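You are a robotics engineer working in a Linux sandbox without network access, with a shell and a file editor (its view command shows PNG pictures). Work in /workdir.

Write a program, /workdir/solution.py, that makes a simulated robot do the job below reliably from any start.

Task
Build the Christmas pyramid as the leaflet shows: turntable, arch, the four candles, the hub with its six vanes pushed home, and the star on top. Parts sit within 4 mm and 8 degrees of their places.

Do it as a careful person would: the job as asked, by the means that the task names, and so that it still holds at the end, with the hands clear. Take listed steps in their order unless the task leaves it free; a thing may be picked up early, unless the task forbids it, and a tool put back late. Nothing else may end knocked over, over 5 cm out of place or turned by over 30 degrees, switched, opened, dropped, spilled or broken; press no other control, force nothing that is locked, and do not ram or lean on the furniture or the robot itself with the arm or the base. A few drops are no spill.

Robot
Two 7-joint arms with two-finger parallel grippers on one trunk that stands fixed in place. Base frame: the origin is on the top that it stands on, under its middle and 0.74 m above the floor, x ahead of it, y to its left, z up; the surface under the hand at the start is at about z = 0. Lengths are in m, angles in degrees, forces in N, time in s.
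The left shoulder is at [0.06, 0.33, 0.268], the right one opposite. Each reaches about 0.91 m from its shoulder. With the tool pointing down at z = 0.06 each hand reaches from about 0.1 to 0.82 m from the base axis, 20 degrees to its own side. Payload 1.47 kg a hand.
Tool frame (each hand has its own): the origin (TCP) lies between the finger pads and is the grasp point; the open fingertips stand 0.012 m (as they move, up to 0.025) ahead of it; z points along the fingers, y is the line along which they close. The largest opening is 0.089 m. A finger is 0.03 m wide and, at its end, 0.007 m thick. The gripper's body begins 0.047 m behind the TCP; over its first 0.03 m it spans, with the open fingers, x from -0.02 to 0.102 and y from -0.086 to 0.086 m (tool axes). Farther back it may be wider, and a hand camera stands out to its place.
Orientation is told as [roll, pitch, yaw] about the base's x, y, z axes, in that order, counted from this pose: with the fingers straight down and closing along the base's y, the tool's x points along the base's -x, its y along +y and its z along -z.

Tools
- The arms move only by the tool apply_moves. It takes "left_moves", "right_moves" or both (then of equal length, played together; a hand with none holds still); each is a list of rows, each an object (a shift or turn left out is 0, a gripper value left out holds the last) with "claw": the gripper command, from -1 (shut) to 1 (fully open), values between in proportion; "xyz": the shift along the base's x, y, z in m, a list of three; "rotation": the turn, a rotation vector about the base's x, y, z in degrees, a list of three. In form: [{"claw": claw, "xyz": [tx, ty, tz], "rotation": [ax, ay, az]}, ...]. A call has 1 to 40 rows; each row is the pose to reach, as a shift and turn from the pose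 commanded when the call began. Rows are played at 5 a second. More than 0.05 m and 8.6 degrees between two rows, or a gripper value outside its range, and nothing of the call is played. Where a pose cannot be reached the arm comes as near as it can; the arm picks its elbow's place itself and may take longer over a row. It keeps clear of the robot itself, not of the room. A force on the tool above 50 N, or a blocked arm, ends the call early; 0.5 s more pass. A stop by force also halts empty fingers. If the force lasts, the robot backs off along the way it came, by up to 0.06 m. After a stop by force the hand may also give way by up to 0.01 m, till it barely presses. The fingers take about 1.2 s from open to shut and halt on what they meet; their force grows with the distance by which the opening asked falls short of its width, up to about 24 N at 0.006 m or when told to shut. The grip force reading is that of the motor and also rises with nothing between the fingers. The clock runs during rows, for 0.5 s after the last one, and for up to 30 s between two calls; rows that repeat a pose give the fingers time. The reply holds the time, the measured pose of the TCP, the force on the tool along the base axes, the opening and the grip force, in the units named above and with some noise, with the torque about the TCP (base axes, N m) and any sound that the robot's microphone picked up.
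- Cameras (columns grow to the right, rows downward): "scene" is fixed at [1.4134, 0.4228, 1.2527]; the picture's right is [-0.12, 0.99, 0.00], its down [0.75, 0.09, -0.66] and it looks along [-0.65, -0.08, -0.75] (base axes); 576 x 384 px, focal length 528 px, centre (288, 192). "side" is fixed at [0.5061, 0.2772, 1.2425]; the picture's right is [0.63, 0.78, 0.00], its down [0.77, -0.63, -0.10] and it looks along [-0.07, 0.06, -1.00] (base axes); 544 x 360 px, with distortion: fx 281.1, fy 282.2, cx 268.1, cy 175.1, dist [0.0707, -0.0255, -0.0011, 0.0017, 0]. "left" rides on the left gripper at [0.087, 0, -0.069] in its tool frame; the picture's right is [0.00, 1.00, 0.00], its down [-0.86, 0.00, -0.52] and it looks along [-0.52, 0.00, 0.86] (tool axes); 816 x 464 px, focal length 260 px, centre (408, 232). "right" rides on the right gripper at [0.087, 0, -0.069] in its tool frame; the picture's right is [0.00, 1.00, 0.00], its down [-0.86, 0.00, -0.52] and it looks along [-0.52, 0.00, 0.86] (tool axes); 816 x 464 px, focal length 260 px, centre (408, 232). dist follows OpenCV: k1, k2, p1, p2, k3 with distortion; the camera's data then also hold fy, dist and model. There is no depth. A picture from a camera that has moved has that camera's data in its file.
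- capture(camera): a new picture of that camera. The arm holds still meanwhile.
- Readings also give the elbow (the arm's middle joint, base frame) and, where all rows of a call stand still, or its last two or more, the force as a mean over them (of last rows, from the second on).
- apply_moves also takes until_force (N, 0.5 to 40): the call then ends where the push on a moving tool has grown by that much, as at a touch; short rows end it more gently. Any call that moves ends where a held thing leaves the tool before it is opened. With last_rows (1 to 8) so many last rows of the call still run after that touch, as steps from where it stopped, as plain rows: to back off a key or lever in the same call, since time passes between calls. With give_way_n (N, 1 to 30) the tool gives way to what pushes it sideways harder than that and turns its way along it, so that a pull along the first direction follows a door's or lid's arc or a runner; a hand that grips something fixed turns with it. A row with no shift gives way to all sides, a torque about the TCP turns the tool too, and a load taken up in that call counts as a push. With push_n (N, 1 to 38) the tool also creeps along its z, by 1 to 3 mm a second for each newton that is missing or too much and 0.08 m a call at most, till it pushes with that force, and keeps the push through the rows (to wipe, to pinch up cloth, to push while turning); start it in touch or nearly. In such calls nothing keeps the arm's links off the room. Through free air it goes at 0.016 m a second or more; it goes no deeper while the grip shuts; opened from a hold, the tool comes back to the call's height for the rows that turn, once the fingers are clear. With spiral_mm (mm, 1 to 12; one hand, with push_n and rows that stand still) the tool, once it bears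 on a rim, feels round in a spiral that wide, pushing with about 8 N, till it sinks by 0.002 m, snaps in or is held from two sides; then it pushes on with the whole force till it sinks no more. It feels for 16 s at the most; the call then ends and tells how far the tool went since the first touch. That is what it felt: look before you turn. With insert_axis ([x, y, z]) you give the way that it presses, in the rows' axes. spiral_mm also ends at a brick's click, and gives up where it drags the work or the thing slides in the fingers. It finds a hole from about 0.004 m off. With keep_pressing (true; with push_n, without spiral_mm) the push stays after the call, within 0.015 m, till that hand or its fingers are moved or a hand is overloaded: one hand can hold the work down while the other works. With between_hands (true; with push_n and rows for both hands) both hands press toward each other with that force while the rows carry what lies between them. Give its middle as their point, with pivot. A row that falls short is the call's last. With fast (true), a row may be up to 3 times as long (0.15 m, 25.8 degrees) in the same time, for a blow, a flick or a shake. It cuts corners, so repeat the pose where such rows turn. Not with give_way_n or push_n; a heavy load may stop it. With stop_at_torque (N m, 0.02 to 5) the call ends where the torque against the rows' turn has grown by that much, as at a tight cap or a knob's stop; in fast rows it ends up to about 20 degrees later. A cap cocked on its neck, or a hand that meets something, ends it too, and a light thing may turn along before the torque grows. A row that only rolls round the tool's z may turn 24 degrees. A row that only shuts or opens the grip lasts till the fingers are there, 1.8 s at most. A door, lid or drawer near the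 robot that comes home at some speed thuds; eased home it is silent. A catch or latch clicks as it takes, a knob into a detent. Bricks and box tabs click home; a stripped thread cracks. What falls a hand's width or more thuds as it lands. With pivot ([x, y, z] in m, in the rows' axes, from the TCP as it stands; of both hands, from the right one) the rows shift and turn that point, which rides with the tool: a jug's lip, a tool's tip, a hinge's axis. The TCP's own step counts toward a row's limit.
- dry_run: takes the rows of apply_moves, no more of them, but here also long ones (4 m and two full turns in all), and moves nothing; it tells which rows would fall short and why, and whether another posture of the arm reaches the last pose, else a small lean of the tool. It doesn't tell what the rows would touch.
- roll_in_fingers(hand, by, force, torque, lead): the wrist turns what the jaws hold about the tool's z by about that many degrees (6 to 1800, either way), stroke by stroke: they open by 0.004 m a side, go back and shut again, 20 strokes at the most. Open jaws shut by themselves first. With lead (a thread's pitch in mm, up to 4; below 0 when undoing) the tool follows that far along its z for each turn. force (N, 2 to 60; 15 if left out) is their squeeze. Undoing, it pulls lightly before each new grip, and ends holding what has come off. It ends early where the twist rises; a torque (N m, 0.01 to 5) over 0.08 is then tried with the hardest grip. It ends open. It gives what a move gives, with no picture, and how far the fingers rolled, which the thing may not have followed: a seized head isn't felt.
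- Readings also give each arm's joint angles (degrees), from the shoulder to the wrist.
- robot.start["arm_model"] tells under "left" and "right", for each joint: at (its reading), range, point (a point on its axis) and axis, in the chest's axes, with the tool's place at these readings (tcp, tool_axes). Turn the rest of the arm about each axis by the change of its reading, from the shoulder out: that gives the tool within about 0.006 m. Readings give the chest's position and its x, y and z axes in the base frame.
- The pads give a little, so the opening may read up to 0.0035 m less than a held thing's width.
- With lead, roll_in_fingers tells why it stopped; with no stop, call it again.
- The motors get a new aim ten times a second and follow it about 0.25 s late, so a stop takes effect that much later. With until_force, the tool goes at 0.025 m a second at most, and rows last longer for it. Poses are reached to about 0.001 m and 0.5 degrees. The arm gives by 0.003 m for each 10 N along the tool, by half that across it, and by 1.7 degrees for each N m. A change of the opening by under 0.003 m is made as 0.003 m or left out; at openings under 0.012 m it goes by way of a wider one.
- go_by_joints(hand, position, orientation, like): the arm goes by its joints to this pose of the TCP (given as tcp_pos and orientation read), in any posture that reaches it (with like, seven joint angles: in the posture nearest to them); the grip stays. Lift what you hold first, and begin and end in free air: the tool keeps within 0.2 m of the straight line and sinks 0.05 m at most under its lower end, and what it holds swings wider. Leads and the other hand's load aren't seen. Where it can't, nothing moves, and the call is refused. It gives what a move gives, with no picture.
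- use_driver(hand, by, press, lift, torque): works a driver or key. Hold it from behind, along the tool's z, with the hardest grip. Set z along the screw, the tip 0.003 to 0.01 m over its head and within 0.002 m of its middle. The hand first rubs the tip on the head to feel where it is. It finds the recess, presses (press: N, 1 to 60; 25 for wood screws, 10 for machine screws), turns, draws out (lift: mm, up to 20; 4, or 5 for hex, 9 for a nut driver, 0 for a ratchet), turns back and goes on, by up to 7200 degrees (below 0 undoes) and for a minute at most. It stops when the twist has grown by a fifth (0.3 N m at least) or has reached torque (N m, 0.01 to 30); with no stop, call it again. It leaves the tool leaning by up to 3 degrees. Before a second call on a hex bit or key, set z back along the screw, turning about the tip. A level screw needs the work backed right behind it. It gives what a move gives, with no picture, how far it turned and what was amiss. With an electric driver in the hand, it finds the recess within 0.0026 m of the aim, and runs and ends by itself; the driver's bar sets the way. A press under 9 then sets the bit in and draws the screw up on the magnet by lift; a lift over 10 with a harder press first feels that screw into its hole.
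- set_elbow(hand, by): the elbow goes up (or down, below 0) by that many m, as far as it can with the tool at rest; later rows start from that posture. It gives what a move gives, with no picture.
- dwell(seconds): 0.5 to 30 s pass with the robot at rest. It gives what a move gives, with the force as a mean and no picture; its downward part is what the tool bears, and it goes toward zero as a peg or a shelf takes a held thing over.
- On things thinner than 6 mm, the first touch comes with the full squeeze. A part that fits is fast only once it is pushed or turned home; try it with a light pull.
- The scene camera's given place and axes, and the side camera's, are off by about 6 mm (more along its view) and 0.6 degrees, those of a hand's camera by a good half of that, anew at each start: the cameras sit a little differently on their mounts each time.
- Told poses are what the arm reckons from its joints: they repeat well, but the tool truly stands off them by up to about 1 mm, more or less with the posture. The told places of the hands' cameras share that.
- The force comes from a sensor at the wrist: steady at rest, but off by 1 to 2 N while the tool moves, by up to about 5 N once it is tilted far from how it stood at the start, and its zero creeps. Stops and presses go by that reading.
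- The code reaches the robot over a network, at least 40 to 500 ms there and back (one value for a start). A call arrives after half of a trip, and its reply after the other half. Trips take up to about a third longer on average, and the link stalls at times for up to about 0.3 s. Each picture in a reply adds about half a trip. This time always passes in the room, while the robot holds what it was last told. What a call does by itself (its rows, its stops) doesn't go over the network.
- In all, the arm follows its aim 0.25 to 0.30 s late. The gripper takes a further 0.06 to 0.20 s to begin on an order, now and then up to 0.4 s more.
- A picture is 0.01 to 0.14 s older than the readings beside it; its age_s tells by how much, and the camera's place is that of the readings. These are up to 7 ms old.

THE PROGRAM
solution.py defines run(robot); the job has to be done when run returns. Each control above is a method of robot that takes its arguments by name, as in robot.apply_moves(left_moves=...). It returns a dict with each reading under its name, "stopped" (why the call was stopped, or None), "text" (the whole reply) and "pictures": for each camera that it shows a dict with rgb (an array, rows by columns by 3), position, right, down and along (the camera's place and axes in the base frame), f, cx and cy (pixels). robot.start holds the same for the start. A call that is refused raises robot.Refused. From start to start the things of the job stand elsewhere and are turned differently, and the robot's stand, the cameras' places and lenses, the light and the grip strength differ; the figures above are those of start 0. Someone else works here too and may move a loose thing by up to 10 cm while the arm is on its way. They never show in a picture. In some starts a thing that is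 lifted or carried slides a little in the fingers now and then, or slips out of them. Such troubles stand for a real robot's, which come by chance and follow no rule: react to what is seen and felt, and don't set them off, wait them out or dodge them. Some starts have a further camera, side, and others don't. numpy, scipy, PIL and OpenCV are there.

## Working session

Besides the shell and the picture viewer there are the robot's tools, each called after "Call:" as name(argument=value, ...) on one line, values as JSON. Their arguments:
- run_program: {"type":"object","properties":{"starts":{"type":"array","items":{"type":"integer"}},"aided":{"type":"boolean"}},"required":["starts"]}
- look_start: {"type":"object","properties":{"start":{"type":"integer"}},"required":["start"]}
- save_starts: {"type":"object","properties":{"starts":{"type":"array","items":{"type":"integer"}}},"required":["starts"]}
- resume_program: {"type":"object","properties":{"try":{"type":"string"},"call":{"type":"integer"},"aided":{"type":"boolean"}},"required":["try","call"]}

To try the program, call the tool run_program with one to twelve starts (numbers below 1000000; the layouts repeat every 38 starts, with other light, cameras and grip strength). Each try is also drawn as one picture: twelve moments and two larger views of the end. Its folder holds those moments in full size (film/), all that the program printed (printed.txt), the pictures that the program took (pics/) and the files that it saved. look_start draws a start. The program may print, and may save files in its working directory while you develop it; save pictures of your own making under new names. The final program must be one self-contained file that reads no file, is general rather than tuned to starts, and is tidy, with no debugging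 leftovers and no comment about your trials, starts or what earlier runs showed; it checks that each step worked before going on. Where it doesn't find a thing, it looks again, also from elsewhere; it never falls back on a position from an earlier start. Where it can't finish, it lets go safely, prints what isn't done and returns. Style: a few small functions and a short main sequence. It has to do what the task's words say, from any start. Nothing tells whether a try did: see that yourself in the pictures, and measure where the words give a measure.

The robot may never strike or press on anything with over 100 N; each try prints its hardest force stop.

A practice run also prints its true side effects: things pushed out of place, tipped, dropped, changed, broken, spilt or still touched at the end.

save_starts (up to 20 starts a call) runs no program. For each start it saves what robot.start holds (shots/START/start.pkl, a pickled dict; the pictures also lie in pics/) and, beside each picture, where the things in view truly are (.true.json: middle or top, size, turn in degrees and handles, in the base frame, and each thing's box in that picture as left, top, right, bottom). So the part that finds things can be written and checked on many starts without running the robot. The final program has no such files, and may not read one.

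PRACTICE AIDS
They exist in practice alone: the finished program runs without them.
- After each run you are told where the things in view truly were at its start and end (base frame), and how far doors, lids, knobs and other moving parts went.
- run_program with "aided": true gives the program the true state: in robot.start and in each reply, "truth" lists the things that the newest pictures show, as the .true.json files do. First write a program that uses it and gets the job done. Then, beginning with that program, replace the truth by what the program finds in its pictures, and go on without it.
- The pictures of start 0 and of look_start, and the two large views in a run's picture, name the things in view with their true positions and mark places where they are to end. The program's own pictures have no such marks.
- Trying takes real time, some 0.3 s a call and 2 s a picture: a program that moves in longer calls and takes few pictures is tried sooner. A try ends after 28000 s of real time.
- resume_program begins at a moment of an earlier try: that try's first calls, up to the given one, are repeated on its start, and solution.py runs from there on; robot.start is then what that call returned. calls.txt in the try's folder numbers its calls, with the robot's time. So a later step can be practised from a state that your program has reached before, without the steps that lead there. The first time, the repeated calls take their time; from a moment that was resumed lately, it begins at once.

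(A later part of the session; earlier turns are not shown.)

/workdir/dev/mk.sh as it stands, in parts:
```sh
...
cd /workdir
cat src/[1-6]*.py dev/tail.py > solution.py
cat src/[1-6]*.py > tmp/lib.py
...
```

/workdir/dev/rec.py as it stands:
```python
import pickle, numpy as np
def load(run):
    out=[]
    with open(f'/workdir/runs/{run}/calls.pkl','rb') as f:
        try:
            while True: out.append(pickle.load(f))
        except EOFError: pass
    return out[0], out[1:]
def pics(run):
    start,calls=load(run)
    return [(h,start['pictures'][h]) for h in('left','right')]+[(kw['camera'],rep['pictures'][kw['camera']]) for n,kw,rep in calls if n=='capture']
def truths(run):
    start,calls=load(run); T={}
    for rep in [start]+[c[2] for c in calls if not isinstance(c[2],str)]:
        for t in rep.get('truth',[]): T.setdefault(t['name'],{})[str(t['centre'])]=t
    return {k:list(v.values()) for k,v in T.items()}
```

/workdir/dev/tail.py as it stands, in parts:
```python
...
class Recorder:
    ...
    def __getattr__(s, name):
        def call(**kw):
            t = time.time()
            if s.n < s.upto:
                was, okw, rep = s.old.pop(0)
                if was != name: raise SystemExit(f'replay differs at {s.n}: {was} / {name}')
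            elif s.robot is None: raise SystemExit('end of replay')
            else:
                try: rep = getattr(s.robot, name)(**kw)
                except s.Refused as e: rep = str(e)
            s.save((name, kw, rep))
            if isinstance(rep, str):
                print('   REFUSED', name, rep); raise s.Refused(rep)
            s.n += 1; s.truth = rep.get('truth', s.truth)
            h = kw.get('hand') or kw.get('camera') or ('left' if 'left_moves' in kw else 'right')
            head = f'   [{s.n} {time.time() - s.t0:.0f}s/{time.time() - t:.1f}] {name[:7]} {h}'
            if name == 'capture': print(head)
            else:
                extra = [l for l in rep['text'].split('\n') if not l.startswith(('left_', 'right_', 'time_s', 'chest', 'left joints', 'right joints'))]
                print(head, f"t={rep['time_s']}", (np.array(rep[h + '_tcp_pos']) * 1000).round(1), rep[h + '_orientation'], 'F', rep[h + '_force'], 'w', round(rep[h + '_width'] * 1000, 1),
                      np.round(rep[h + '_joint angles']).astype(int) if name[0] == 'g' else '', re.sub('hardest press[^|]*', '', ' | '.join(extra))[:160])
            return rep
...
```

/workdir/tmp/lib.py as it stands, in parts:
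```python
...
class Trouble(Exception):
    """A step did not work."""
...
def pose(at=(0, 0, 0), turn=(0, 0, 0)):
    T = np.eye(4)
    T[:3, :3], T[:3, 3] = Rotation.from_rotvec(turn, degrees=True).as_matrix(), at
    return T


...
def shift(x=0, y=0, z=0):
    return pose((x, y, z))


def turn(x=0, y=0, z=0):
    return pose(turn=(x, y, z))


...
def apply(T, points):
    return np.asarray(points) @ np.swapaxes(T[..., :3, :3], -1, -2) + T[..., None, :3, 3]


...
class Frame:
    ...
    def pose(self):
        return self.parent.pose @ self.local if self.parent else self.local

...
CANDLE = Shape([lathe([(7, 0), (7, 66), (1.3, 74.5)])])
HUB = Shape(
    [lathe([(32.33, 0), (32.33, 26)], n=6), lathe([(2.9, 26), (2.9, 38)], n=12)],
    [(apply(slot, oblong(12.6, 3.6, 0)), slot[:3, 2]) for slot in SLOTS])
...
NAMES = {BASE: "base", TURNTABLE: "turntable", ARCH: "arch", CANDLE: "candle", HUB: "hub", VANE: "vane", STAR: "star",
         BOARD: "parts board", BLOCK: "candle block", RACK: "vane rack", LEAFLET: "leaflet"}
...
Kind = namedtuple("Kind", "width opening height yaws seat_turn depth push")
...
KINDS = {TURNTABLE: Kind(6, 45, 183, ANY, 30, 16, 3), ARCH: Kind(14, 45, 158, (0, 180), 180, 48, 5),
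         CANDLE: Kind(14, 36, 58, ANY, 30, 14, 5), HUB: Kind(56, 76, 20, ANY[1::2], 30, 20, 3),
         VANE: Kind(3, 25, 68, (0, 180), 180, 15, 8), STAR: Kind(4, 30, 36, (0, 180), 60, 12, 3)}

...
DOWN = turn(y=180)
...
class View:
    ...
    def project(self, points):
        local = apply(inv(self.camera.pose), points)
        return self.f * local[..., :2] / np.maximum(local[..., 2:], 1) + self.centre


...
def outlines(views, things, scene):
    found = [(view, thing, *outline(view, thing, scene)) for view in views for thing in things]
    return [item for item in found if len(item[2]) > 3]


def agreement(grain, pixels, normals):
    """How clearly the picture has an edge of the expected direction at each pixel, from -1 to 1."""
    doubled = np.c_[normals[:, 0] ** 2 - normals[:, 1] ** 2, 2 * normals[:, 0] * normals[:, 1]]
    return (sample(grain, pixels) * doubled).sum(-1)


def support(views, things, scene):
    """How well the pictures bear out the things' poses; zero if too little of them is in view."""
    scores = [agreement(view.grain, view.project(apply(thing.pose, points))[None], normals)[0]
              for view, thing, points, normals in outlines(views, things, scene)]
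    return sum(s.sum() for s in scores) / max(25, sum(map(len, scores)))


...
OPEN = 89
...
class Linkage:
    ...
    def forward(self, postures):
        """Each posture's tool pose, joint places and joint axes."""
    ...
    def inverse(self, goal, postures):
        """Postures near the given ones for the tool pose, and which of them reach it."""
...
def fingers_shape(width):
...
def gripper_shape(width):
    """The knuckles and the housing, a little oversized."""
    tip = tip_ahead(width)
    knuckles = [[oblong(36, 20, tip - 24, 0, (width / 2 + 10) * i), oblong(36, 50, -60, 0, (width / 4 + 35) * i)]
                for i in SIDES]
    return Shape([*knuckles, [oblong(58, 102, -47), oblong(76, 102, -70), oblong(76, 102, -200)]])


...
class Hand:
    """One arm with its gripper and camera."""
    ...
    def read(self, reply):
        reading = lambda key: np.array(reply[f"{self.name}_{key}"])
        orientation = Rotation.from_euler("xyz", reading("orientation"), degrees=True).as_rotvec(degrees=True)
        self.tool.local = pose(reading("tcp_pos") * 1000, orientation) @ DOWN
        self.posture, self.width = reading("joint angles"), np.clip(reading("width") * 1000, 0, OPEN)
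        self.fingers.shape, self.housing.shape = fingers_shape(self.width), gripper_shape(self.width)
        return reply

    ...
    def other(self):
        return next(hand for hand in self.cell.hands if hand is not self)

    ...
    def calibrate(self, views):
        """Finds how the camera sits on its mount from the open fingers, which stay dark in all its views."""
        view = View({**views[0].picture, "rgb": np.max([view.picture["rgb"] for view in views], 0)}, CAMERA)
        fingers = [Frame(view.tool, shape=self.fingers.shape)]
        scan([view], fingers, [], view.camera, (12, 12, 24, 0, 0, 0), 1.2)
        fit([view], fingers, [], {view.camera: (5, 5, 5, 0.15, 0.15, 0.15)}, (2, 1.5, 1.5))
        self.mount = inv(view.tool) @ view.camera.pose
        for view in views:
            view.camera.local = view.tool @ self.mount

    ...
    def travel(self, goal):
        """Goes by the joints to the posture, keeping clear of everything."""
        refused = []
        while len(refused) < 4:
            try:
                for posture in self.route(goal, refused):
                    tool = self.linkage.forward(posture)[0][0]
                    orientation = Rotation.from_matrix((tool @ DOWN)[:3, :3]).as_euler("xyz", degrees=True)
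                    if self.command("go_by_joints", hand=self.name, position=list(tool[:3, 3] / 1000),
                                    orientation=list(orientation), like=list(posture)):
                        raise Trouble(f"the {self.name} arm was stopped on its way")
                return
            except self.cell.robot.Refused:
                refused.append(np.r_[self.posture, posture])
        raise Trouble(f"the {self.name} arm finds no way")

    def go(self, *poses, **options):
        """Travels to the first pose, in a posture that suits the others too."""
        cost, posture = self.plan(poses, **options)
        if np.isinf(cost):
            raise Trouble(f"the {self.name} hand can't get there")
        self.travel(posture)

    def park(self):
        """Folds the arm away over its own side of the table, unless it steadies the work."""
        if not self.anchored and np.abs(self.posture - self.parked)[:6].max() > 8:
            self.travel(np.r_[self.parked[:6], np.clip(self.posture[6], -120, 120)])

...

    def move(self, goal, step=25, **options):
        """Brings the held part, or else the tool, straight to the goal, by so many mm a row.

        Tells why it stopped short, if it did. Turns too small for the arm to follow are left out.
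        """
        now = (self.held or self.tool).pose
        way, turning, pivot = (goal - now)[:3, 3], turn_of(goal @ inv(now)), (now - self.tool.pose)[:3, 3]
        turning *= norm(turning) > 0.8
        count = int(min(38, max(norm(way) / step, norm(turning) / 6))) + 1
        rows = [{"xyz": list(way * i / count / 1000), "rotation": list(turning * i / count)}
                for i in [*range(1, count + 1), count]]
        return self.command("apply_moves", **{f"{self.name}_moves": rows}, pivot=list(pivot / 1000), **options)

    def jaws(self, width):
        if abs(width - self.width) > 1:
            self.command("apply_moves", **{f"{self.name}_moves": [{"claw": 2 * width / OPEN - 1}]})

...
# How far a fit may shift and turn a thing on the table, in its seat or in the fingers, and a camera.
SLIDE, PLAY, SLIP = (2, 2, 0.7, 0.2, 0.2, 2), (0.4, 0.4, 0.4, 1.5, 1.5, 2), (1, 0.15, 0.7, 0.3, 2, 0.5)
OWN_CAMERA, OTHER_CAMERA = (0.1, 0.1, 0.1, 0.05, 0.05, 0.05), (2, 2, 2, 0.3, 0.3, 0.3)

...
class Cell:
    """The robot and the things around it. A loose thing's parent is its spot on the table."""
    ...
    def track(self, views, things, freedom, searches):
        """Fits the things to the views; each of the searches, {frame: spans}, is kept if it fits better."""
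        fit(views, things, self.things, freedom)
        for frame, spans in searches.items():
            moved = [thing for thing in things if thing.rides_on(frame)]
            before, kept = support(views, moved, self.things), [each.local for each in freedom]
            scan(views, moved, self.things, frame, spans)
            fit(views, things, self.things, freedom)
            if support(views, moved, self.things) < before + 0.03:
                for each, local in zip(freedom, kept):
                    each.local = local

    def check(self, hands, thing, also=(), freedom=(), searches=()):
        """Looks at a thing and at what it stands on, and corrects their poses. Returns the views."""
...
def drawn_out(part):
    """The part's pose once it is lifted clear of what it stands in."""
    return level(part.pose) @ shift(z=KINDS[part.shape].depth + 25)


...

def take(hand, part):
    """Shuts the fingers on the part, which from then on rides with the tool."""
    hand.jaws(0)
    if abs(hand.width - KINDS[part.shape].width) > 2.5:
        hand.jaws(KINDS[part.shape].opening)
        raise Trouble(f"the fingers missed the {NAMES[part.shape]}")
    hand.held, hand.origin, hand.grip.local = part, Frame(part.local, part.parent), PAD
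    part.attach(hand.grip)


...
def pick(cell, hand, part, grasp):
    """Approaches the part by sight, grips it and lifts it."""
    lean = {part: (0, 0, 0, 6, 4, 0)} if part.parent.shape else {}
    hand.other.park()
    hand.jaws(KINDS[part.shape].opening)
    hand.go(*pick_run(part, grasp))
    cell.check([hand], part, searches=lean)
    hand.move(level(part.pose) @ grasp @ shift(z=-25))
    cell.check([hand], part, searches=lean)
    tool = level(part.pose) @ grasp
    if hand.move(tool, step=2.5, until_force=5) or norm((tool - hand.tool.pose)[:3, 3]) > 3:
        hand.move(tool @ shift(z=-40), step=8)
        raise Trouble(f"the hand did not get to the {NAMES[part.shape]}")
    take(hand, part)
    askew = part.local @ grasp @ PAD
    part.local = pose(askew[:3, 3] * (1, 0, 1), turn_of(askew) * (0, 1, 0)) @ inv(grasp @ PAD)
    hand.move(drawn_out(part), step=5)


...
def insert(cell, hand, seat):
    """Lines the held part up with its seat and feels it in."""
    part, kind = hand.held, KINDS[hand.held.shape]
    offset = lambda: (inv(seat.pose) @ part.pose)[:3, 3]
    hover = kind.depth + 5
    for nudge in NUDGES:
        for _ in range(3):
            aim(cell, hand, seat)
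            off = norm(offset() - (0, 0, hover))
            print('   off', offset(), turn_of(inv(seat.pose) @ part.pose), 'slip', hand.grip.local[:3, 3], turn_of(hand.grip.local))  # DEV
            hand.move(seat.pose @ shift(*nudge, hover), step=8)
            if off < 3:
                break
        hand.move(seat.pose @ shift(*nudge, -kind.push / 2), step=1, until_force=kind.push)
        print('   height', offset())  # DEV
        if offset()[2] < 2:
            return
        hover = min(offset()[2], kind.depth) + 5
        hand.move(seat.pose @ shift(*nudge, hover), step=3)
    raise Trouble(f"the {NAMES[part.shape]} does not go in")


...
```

View /workdir/tmp/a.png

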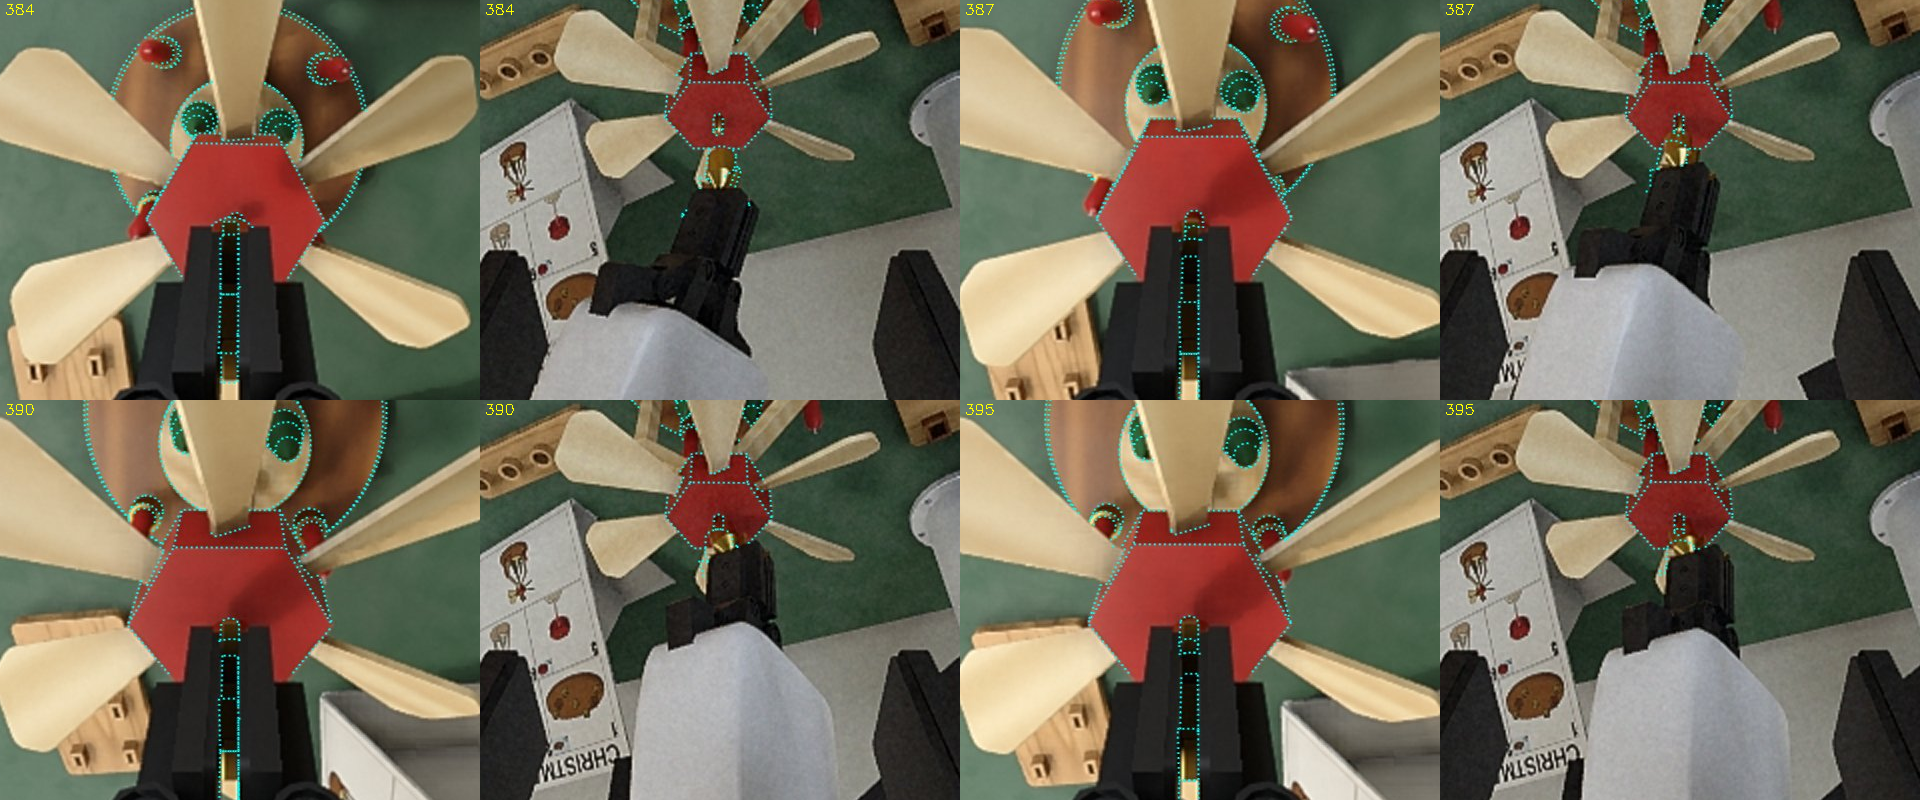

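```bash
cd /workdir; cat > dev/ev.py <<'EOF'
# ev.py run...: what truly happened: things that moved without a hand, slips in the fingers, end state
import sys; sys.path.insert(0,'/workdir/dev'); sys.path.insert(0,'/workdir/tmp')
from rec import *; from lib import *
np.set_printoptions(precision=1, suppress=True, linewidth=200)
def tool(rep,h): return pose(np.array(rep[h+'_tcp_pos'])*1000,Rotation.from_euler('xyz',rep[h+'_orientation'],degrees=True).as_rotvec(degrees=True))@DOWN
for run in sys.argv[1:]:
    start,calls=load(run); calls=[c for c in calls if not isinstance(c[2],str)]; print('==',run)
    state=start; known={}; held={}; last={}
    for n,(name,kw,rep) in enumerate([('start',{},start)]+calls):
        if 'left_tcp_pos' in rep:
            for h in('left','right'):
                if state[h+'_width']>.0025 and rep[h+'_width']<.001: print(f'  [{n}] {h} EMPTY at',np.array(rep[h+'_tcp_pos'])*1000,name,'t',rep['time_s'])
            state=rep
        for h in('left','right'):
            if any('claw' in r for r in kw.get(h+'_moves',[])): held.pop(h,None); held.update({h:None} if kw[h+'_moves'][0]['claw']<-.99 else {})
        if name not in('capture','start'): continue
        for t in rep.get('truth',[]):
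            c=np.array(t['centre'])*1000; nm=t['name'].split()[-1]
            if nm not in('vane','candle'): last[nm]=t
            inhand=False
            for h in held:
                l=apply(inv(tool(state,h)),[c])[0]
                if abs(l[1])<3 and abs(l[0])<45 and -10<l[2]<110 and abs(state[h+'_width']*1000-{'vane':3,'candle':14,'arch':14,'hub':56,'star':4,'turntable':6}.get(nm,99))<2:
                    inhand=True
                    if held[h] is None or norm(l-held[h])>1.5:
                        if held[h] is not None or '-v' in sys.argv: print(f'  [{n}] {h} {nm} in hand',held[h],'->',l)
                        held[h]=l
            if nm in('rack','block','board','base','leaflet','hub','star','turntable','arch') and not inhand:
                if nm in known and norm(c-known[nm])>4 and not(nm in('hub','star','turntable','arch') and 'base' in known and norm((c-known['base'])[:2])<4): print(f'  [{n}] {nm} moved',known[nm],'->',c,'yaw',t['yaw'])
                known[nm]=c
        vanes=[np.array(t['centre'])*1000 for t in rep.get('truth',[]) if t['name'].endswith('vane') and t['centre'][2]>.19]
        if len(vanes)==6 and 'hub' in last: radii=np.array([norm((v-np.array(last['hub']['centre'])*1000)[:2]) for v in vanes]); last['radii']=radii
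    print('  vane radii',last.get('radii'))
EOF
OMP_NUM_THREADS=1 python dev/ev.py 022_start114 022_start116 022_start149 022_start137 019_start2 019_start50 019_start57; grep -B3 -A3 REFUSED runs/022_start149/log.txt | cut -c1-170; python - <<'EOF'
import sys; sys.path.insert(0,'/workdir/dev')
from rec import *
s,c=load('022_start137'); print(c[33][2]['text']); print(c[34][2]['text'][:600]); print([t for t in c[37][2]['truth'] if 'turnt' in t['name']])
EOF
```

```text
== 022_start114
  [386] left vane in hand [-4.4 -0.3 25.5] -> [34.  -0.1 93.1]
  [387] left star in hand [34.  -0.1 93.1] -> [-4.4 -0.6 26.1]
  [387] left vane in hand [-4.4 -0.6 26.1] -> [34.  -0.1 93.1]
  [389] left star in hand [34.  -0.1 93.1] -> [-4.9 -1.  25.8]
  [389] left vane in hand [-4.9 -1.  25.8] -> [41.  -1.3 73.8]
  [390] left star in hand [41.  -1.3 73.8] -> [-4.9 -1.  25.8]
  [390] left vane in hand [-4.9 -1.  25.8] -> [41.  -1.3 73.8]
  [394] left star in hand [41.  -1.3 73.8] -> [-5.1 -0.4 25.4]
  [394] left vane in hand [-5.1 -0.4 25.4] -> [40.1 -1.7 77.6]
  [395] left star in hand [40.1 -1.7 77.6] -> [-5.1 -0.4 25.4]
  [395] left vane in hand [-5.1 -0.4 25.4] -> [40.1 -1.7 77.6]
  [397] left star in hand [40.1 -1.7 77.6] -> [-5.  -0.2 25.2]
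  [397] left vane in hand [-5.  -0.2 25.2] -> [42.8 -0.4 71. ]
  [398] left star in hand [42.8 -0.4 71. ] -> [-5.  -0.2 25.2]
  [398] left vane in hand [-5.  -0.2 25.2] -> [42.8 -0.4 71. ]
  [400] hub moved [399. 236. 217.] -> [405. 242. 217.] yaw 51.0
  [400] left star in hand [42.8 -0.4 71. ] -> [-4.9 -0.9 25.1]
  [405] hub moved [405. 242. 217.] -> [407. 248. 217.] yaw 53.0
  [421] left vane in hand [-4.9 -0.9 25.1] -> [44.7 -1.  83.6]
  [422] left star in hand [44.7 -1.  83.6] -> [-4.7 -0.5 25.9]
  [422] left vane in hand [-4.7 -0.5 25.9] -> [44.7 -1.  83.6]
  [426] left star in hand [44.7 -1.  83.6] -> [-4.6  0.  25.1]
  [436] left vane in hand [-4.6  0.  25.1] -> [44.3 -1.2 83.7]
  [437] left star in hand [44.3 -1.2 83.7] -> [-4.2 -0.1 26.1]
  [437] left vane in hand [-4.2 -0.1 26.1] -> [44.3 -1.2 83.7]
  [439] left star in hand [44.3 -1.2 83.7] -> [-5.   0.2 25.6]
  [439] left vane in hand [-5.   0.2 25.6] -> [30.4 -1.1 96.9]
  [440] left star in hand [30.4 -1.1 96.9] -> [-5.   0.2 25.6]
  [440] left vane in hand [-5.   0.2 25.6] -> [30.4 -1.1 96.9]
  vane radii [56.2 55.7 55.6 56.4 57.  56.6]
== 022_start116
  [364] rack moved [674. 370.  13.] -> [366. 335. 265.] yaw 131.0
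  [367] rack moved [366. 335. 265.] -> [355. 330. 265.] yaw 133.0
  [370] right hub in hand [-1.   0.1 23. ] -> [-4.   1.  23.5]
  [370] rack moved [355. 330. 265.] -> [358. 331. 272.] yaw 131.0
  [375] rack moved [358. 331. 273.] -> [369. 330. 292.] yaw 128.0
  vane radii [93.6 56.3 56.  55.9 56.1 56. ]
== 022_start149
  [406] left vane in hand [-3.8  0.4 21.2] -> [30.9  1.1 90.8]
  [407] left star in hand [30.9  1.1 90.8] -> [-4.  -0.  21.4]
  [407] left vane in hand [-4.  -0.  21.4] -> [30.9  1.1 90.8]
  vane radii [55.9 56.1 55.7 56.7 56.9 56.3]
== 022_start137
  [34] left EMPTY at [363.4 201.5 254.6] go_by_joints t 76.9
  vane radii None
== 019_start2
  [138] left candle in hand [ 1.   0.4 28.4] -> [-0.2 -0.2 29.2]
  vane radii None
== 019_start50
  [30] right turntable in hand [-1.   0.3 94.5] -> [-1.2  0.2 96. ]
  vane radii None
== 019_start57
  vane radii None
   [273 906s/3.6] apply_m left t=444.3 [572.5 286.4  87.8] [0.0, 20.2, 63.4] F [-0.2, 0.1, 0.2] w 3.2  | stops so far: 2
   [274 913s/7.2] apply_m left t=446.9 [572.5 287.2 128.5] [0.0, 20.2, 63.4] F [-0.2, 0.0, 0.2] w 3.2  | stops so far: 2
   [275 918s/4.4] go_by_j left t=448.8 [572.5 287.9 279.2] [-0.1, 20.3, 63.4] F [-0.4, 0.3, -0.1] w 3.2 [ -40   19   44   91    5   84 -114] | stops so far: 2
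   REFUSED go_by_joints it found no way there; nothing moved
   [276 923s/3.2] go_by_j left t=450.1 [571.9 287.9 349. ] [-0.1, 20.3, 63.4] F [-0.2, 0.1, 0.1] w 3.2 [ -38   20   44   78    5   95 -111] | stops so far: 2
   REFUSED go_by_joints it found no way there; nothing moved
   [277 928s/4.2] go_by_j left t=451.7 [582.9 309.5 415.5] [-0.3, 20.1, 63.0] F [-0.4, 0.1, 0.0] w 3.2 [ -32   29   43   54    0  110 -108] | stops so far: 2
   [278 938s/10.4] go_by_j left t=455.2 [364.9 406.9 391. ] [0.0, 0.0, -148.4] F [0.3, 0.5, 0.2] w 3.2 [-14 -30   0 118   0  92  18] | stops so far: 2
   [279 951s/12.7] go_by_j left t=459.1 [453.5 425.4 195.3] [-103.2, 32.4, -33.5] F [-0.2, -2.3, 0.1] w 3.2 [-28  58 -12  74  50 146 151] | stops so far: 2
time_s: 76.9
left_tcp_pos: [0.3634, 0.2015, 0.2546]
left_orientation: [0.0, 0.2, 105.0]
left_force: [-0.2, 0.1, -0.7]
left_wrist_torque: [-0.02, -0.04, 0.0]
left_width: 0.0
left_gripper_force: 6.8
left_joint angles: [22.8, -28.7, 0.0, 139.4, 0.2, 69.2, -52.2]
left_elbow: [-0.027, 0.3671, 0.5501]
right_tcp_pos: [0.3693, -0.3845, 0.3898]
right_orientation: [-0.1, -0.1, 141.4]
right_force: [-0.2, -0.1, 0.0]
right_wrist_torque: [0.02, -0.05, 0.01]
right_width: 0.0888
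right_gripper_force: 0.0
right_joint angles: [-10.1, -30.0, 0.0, 118.1, 0.1, 92.0, 28.5]
right_elbow: [-0.0398, -0.312, 0.5482]
chest position: [0.0001, 0.0001, 0.2679]
chest axes: [[1.0, 0.0, 0.0], [0.0, 1.0, 0.0], [0.0, 0.0, 1.0]]
time_s: 78.2
left_tcp_pos: [0.3636, 0.2015, 0.2536]
left_orientation: [0.1, 0.1, 105.1]
left_force: [-0.1, 0.0, -0.2]
left_wrist_torque: [0.01, -0.01, 0.0]
left_width: 0.0
left_gripper_force: 14.9
left_joint angles: [22.9, -28.6, 0.0, 139.5, 0.2, 69.0, -52.2]
left_elbow: [-0.027, 0.3671, 0.5501]
right_tcp_pos: [0.3693, -0.3845, 0.3899]
right_orientation: [-0.1, -0.1, 141.4]
right_force: [-0.1, 0.0, -0.1]
right_wrist_torque: [0.01, -0.03, 0.01]
right_width: 0.0888
right_gripper_force: 0.1
right_joint angles: [-10.1, -30.0, 0.0, 118.1, 0.1, 92.0, 28.5]
right_elbow: [-0.0398, -0.312, 0.5482]
ches
[{'name': 'pyramid turntable', 'centre': [0.364, 0.201, 0.12], 'size': [0.092, 0.092, 0.196], 'yaw': 161.0, 'tilt': 0, 'foot_top_z': [0.022, 0.218]}]
```

```bash
cd /workdir; python - <<'EOF'
import sys; sys.path.insert(0,'/workdir/dev')
from rec import *
s,c=load('022_start137')
for n in range(28,37): print(n+1,c[n][0],[(t['centre'],t['tilt']) for t in c[n][2].get('truth',[]) if 'turnt' in t['name']])
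print([t for t in s['truth']][:3])
import re
for run in('022_start114','022_start116','022_start149'):
    s,c=load(run); c=[x for x in c if not isinstance(x[2],str)]; o=[]
    for i,(n,kw,r) in enumerate(c):
        for h in('left','right'):
            rows=kw.get(h+'_moves',[{}])
            if rows[0].get('claw',0)<-.99: o.append(f"w{r[h+'_width']*1000:.0f}:{c[i+1][2][h+'_force'][2]-c[i-1][2][h+'_force'][2]:.1f}")
    print(run,' '.join(o))
EOF
cat runs/022_start137/printed.txt | tail -3; cat runs/022_start137/calls.txt | sed -n 30,37p | cut -c1-150
```

```text
29 apply_moves [([0.123, 0.189, 0.098], 0)]
30 apply_moves [([0.123, 0.19, 0.098], 0)]
31 apply_moves [([0.124, 0.19, 0.139], 0)]
32 go_by_joints [([0.124, 0.19, 0.398], 0)]
33 go_by_joints [([0.364, 0.201, 0.418], 0)]
34 go_by_joints [([0.365, 0.2, 0.12], 1)]
35 go_by_joints [([0.364, 0.201, 0.12], 0)]
36 go_by_joints [([0.364, 0.201, 0.12], 0)]
37 go_by_joints [([0.364, 0.201, 0.12], 0)]
[{'name': 'pyramid turntable', 'centre': [0.123, 0.189, 0.098], 'size': [0.092, 0.092, 0.196], 'yaw': 58.0, 'tilt': 0, 'foot_top_z': [0.0, 0.196]}, {'name': 'pyramid arch', 'centre': [0.141, 0.071, 0.094], 'size': [0.14, 0.014, 0.164], 'yaw': 45.0, 'tilt': 0, 'foot_top_z': [0.012, 0.176]}, {'name': 'pyramid hub', 'centre': [0.392, -0.016, 0.019], 'size': [0.056, 0.065, 0.038], 'yaw': 22.0, 'tilt': 0, 'foot_top_z': [0.0, 0.039]}]
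022_start114 w6:-0.8 w14:-0.5 w14:-0.2 w14:-0.3 w14:-0.3 w14:-0.3 w56:-0.7 w56:0.2 w3:-0.3 w56:0.2 w3:-0.3 w56:-0.2 w3:-0.4 w56:0.1 w3:-0.2 w56:0.0 w3:-0.1 w56:0.1 w3:-0.3 w4:-0.7
022_start116 w6:-1.2 w14:-0.1 w14:-0.3 w14:-0.5 w14:-0.5 w14:-0.7 w56:-0.9 w56:0.3 w3:0.1 w56:-0.1 w3:-0.6 w56:0.2 w3:-0.3 w56:0.0 w3:0.2 w56:-0.3 w3:-0.2 w56:0.2 w3:-1.6
022_start149 w6:-0.7 w14:-0.4 w14:-0.2 w14:-0.2 w14:0.0 w14:-0.4 w56:-0.5 w56:0.5 w3:0.0 w56:0.1 w3:-0.2 w56:-0.1 w3:0.1 w56:0.1 w3:0.0 w56:0.0 w3:0.1 w56:-0.1 w3:-0.1 w4:-0.3
30 66.3 s apply_moves
31 69.1 s apply_moves
32 72.1 s go_by_joints
33 74.8 s go_by_joints
34 76.9 s go_by_joints
35 78.2 s go_by_joints
36 80.9 s go_by_joints
37 84.2 s go_by_joints
```

```bash
cd /workdir; python - <<'EOF'
def sub(f, a, b):
    s=open(f).read(); assert s.count(a)==1, (f,a,s.count(a)); open(f,'w').write(s.replace(a,b))
sub('src/2_things.py','STAR: Kind(4, 30, 36,','STAR: Kind(4, 30, 44.5,')
m='src/4_motion.py'
sub(m,'fingers_shape(self.width), gripper_shape(self.width)','fingers_shape(self.width - 2), gripper_shape(self.width)')
sub(m,'shape=self.fingers.shape)]','shape=fingers_shape(self.width))]')
sub(m,'''        self.posture, self.width = reading("joint angles"), np.clip(reading("width") * 1000, 0, OPEN)
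''','''        self.posture, self.width = reading("joint angles"), np.clip(reading("width") * 1000, 0, OPEN)
        self.load = -reading("force")[2]
''')
sub(m,'while len(refused) < 4:','while len(refused) < 6:')
sub(m,'''    def move(self, goal, step=25, **options):
        """Brings the held part, or else the tool, straight to the goal, by so many mm a row.

        Tells why it stopped short, if it did. Turns too small for the arm to follow are left out.
''','''    def move(self, goal, step=5, force=5):
        """Brings the held part, or else the tool, straight to the goal, by so many mm a row.

        Tells if it was stopped by meeting that force. Turns too small for the arm to follow are left out.
''')
sub(m,'pivot=list(pivot / 1000), **options)','pivot=list(pivot / 1000), until_force=force)')
v='src/3_sight.py'
sub(v,'''def support(views, things, scene):
    """How well the pictures bear out the things' poses; zero if too little of them is in view."""
    scores = [agreement(view.grain, view.project(apply(thing.pose, points))[None], normals)[0]
              for view, thing, points, normals in outlines(views, things, scene)]
    return sum(s.sum() for s in scores) / max(25, sum(map(len, scores)))
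''','''def evidence(views, things, scene):
    """The agreement of the pictures with each visible point of the things' outlines."""
    return np.hstack([0, *(agreement(view.grain, view.project(apply(thing.pose, points))[None], normals)[0]
                           for view, thing, points, normals in outlines(views, things, scene))])


def support(views, things, scene):
    """How well the pictures bear out the things' poses; small if too little of them is in view."""
    scores = evidence(views, things, scene)
    return scores.sum() / max(25, len(scores))
''')
c='src/5_cell.py'
sub(c,'before, kept = support(views, moved, self.things), [','before, kept = evidence(views, moved, self.things).sum(), [')
sub(c,'if support(views, moved, self.things) < before + 0.03:','if evidence(views, moved, self.things).sum() < 1.08 * before + 4:')
sub(c,'''SLIDE, PLAY, SLIP = (2, 2, 0.7, 0.2, 0.2, 2), (0.4, 0.4, 0.4, 1.5, 1.5, 2), (1, 0.15, 0.7, 0.3, 2, 0.5)
''','''SLIDE, PLAY, SLIP = (2, 2, 0.7, 0.2, 0.2, 2), (0.4, 0.4, 0.4, 1.5, 1.5, 2), (1, 0.15, 0.7, 0.3, 2, 0.5)
''')
j='src/6_job.py'
s=open(j).read()
s=s.replace(', step=8)',')').replace(', step=5)',')').replace('until_force=','force=').replace('step=2.5, force=5','step=2.5')
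open(j,'w').write(s)
sub(j,'''    lean = {part: (0, 0, 0, 6, 4, 0)} if part.parent.shape else {}
''','''    holder = part.parent.shape
    play, lean = ({part: (0.1, 0.1, 0.1, 2, 1, 0)}, {part: (0, 0, 0, 6, 4, 0)}) if holder else ({}, {})
''')
s=open(j).read(); s=s.replace('cell.check([hand], part, searches=lean)','cell.check([hand], part, freedom=play, searches=lean)'); open(j,'w').write(s)
sub(j,'''    take(hand, part)
    askew''','''    unloaded = hand.load
    take(hand, part)
    askew''')
sub(j,'''    hand.move(drawn_out(part))
''','''    if hand.move(drawn_out(part), force=10) or holder and hand.load > unloaded + 1:
        raise Trouble(f"the {NAMES[part.shape]} sticks in the {NAMES[holder or part.shape]}")
''')
sub(j,'''        hand.move(part.pose @ shift(z=KINDS[part.shape].depth + 15))
''','')
sub(j,'if offset()[2] < 2:','if offset()[2] < 2.5:')
sub('dev/tail.py',"re.sub('hardest press[^|]*', ''","re.sub('(hardest press|force stops|stops so far)[^|]*', ''")
EOF
dev/mk.sh; cp tmp/lib.py solution.py; cat >> solution.py <<'EOF'

np.set_printoptions(precision=1, suppress=True, linewidth=200)
def run(robot):
    out = open('probe.txt', 'w', buffering=1)
    cell = Cell(robot); cell.floor = 200
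    T = robot.start['truth']
    state = {}
    def command(self, tool, **kw):
        rep = getattr(robot, tool)(**kw)
        for h in cell.hands: h.read(rep)
        if state:
            t = min((t for t in rep['truth'] if t['name'] == state['name']), key=lambda t: norm(np.array(t['centre']) * 1000 - self.tool.pose[:3, 3]))
            l = apply(inv(self.tool.pose), [np.array(t['centre']) * 1000])[0]
            if norm(l - state['l']) > 1.6 or abs(t['tilt'] - state['tilt']) > 1: print('  ', rep['time_s'], t['name'], tool, 'tcp', self.tool.pose[:3, 3], 'in hand', l, 'tilt', t['tilt'], 'w', round(self.width, 1), file=out); state['l'] = l; state['tilt'] = t['tilt']
        return rep['stopped']
    Hand.command = command
    for name, shape, hand in (('pyramid candle', CANDLE, cell.left), ('pyramid hub', HUB, cell.right)):
        t = next((t for t in T if t['name'] == name), None)
        if not t: continue
        k = KINDS[shape]; P = shift(t['centre'][0] * 1000, t['centre'][1] * 1000, t['foot_top_z'][0] * 1000)
        yaw = t['yaw'] if shape is CANDLE else t['yaw'] % 60 + 90
        G = P @ shift(z=k.height + 10) @ turn(z=yaw + (90 if shape is CANDLE else 0) + 90 * (shape is CANDLE) ) @ DOWN
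        if shape is CANDLE: G = P @ shift(z=k.height + 10) @ turn(z=yaw) @ DOWN
        try:
            hand.other.park(); hand.jaws(k.opening); hand.go(shift(z=200) @ G); hand.move(G, 15, 20); hand.jaws(0)
            state.update(name=name, l=np.zeros(3), tilt=0)
            hand.move(shift(z=40) @ G, 5, 20)
            for _ in range(2):
                for z in (200, 300, 200, 40):
                    q = hand.linkage.inverse(shift(0, -80 * (z == 300), z) @ G, hand.posture)[0][0]; tool = hand.linkage.forward(q)[0][0]
                    hand.command("go_by_joints", hand=hand.name, position=list(tool[:3, 3] / 1000), orientation=list(Rotation.from_matrix((tool @ DOWN)[:3, :3]).as_euler("xyz", degrees=True)), like=list(q))
                    if hand.width < 1: break
                if hand.width < 1: break
            hand.move(G, 5, 5); state.clear(); hand.jaws(k.opening); hand.move(shift(z=200) @ G, 25, 30)
        except Exception as e: print('  ', repr(e), file=out); state.clear()
EOF
```

```text
(no output)
```

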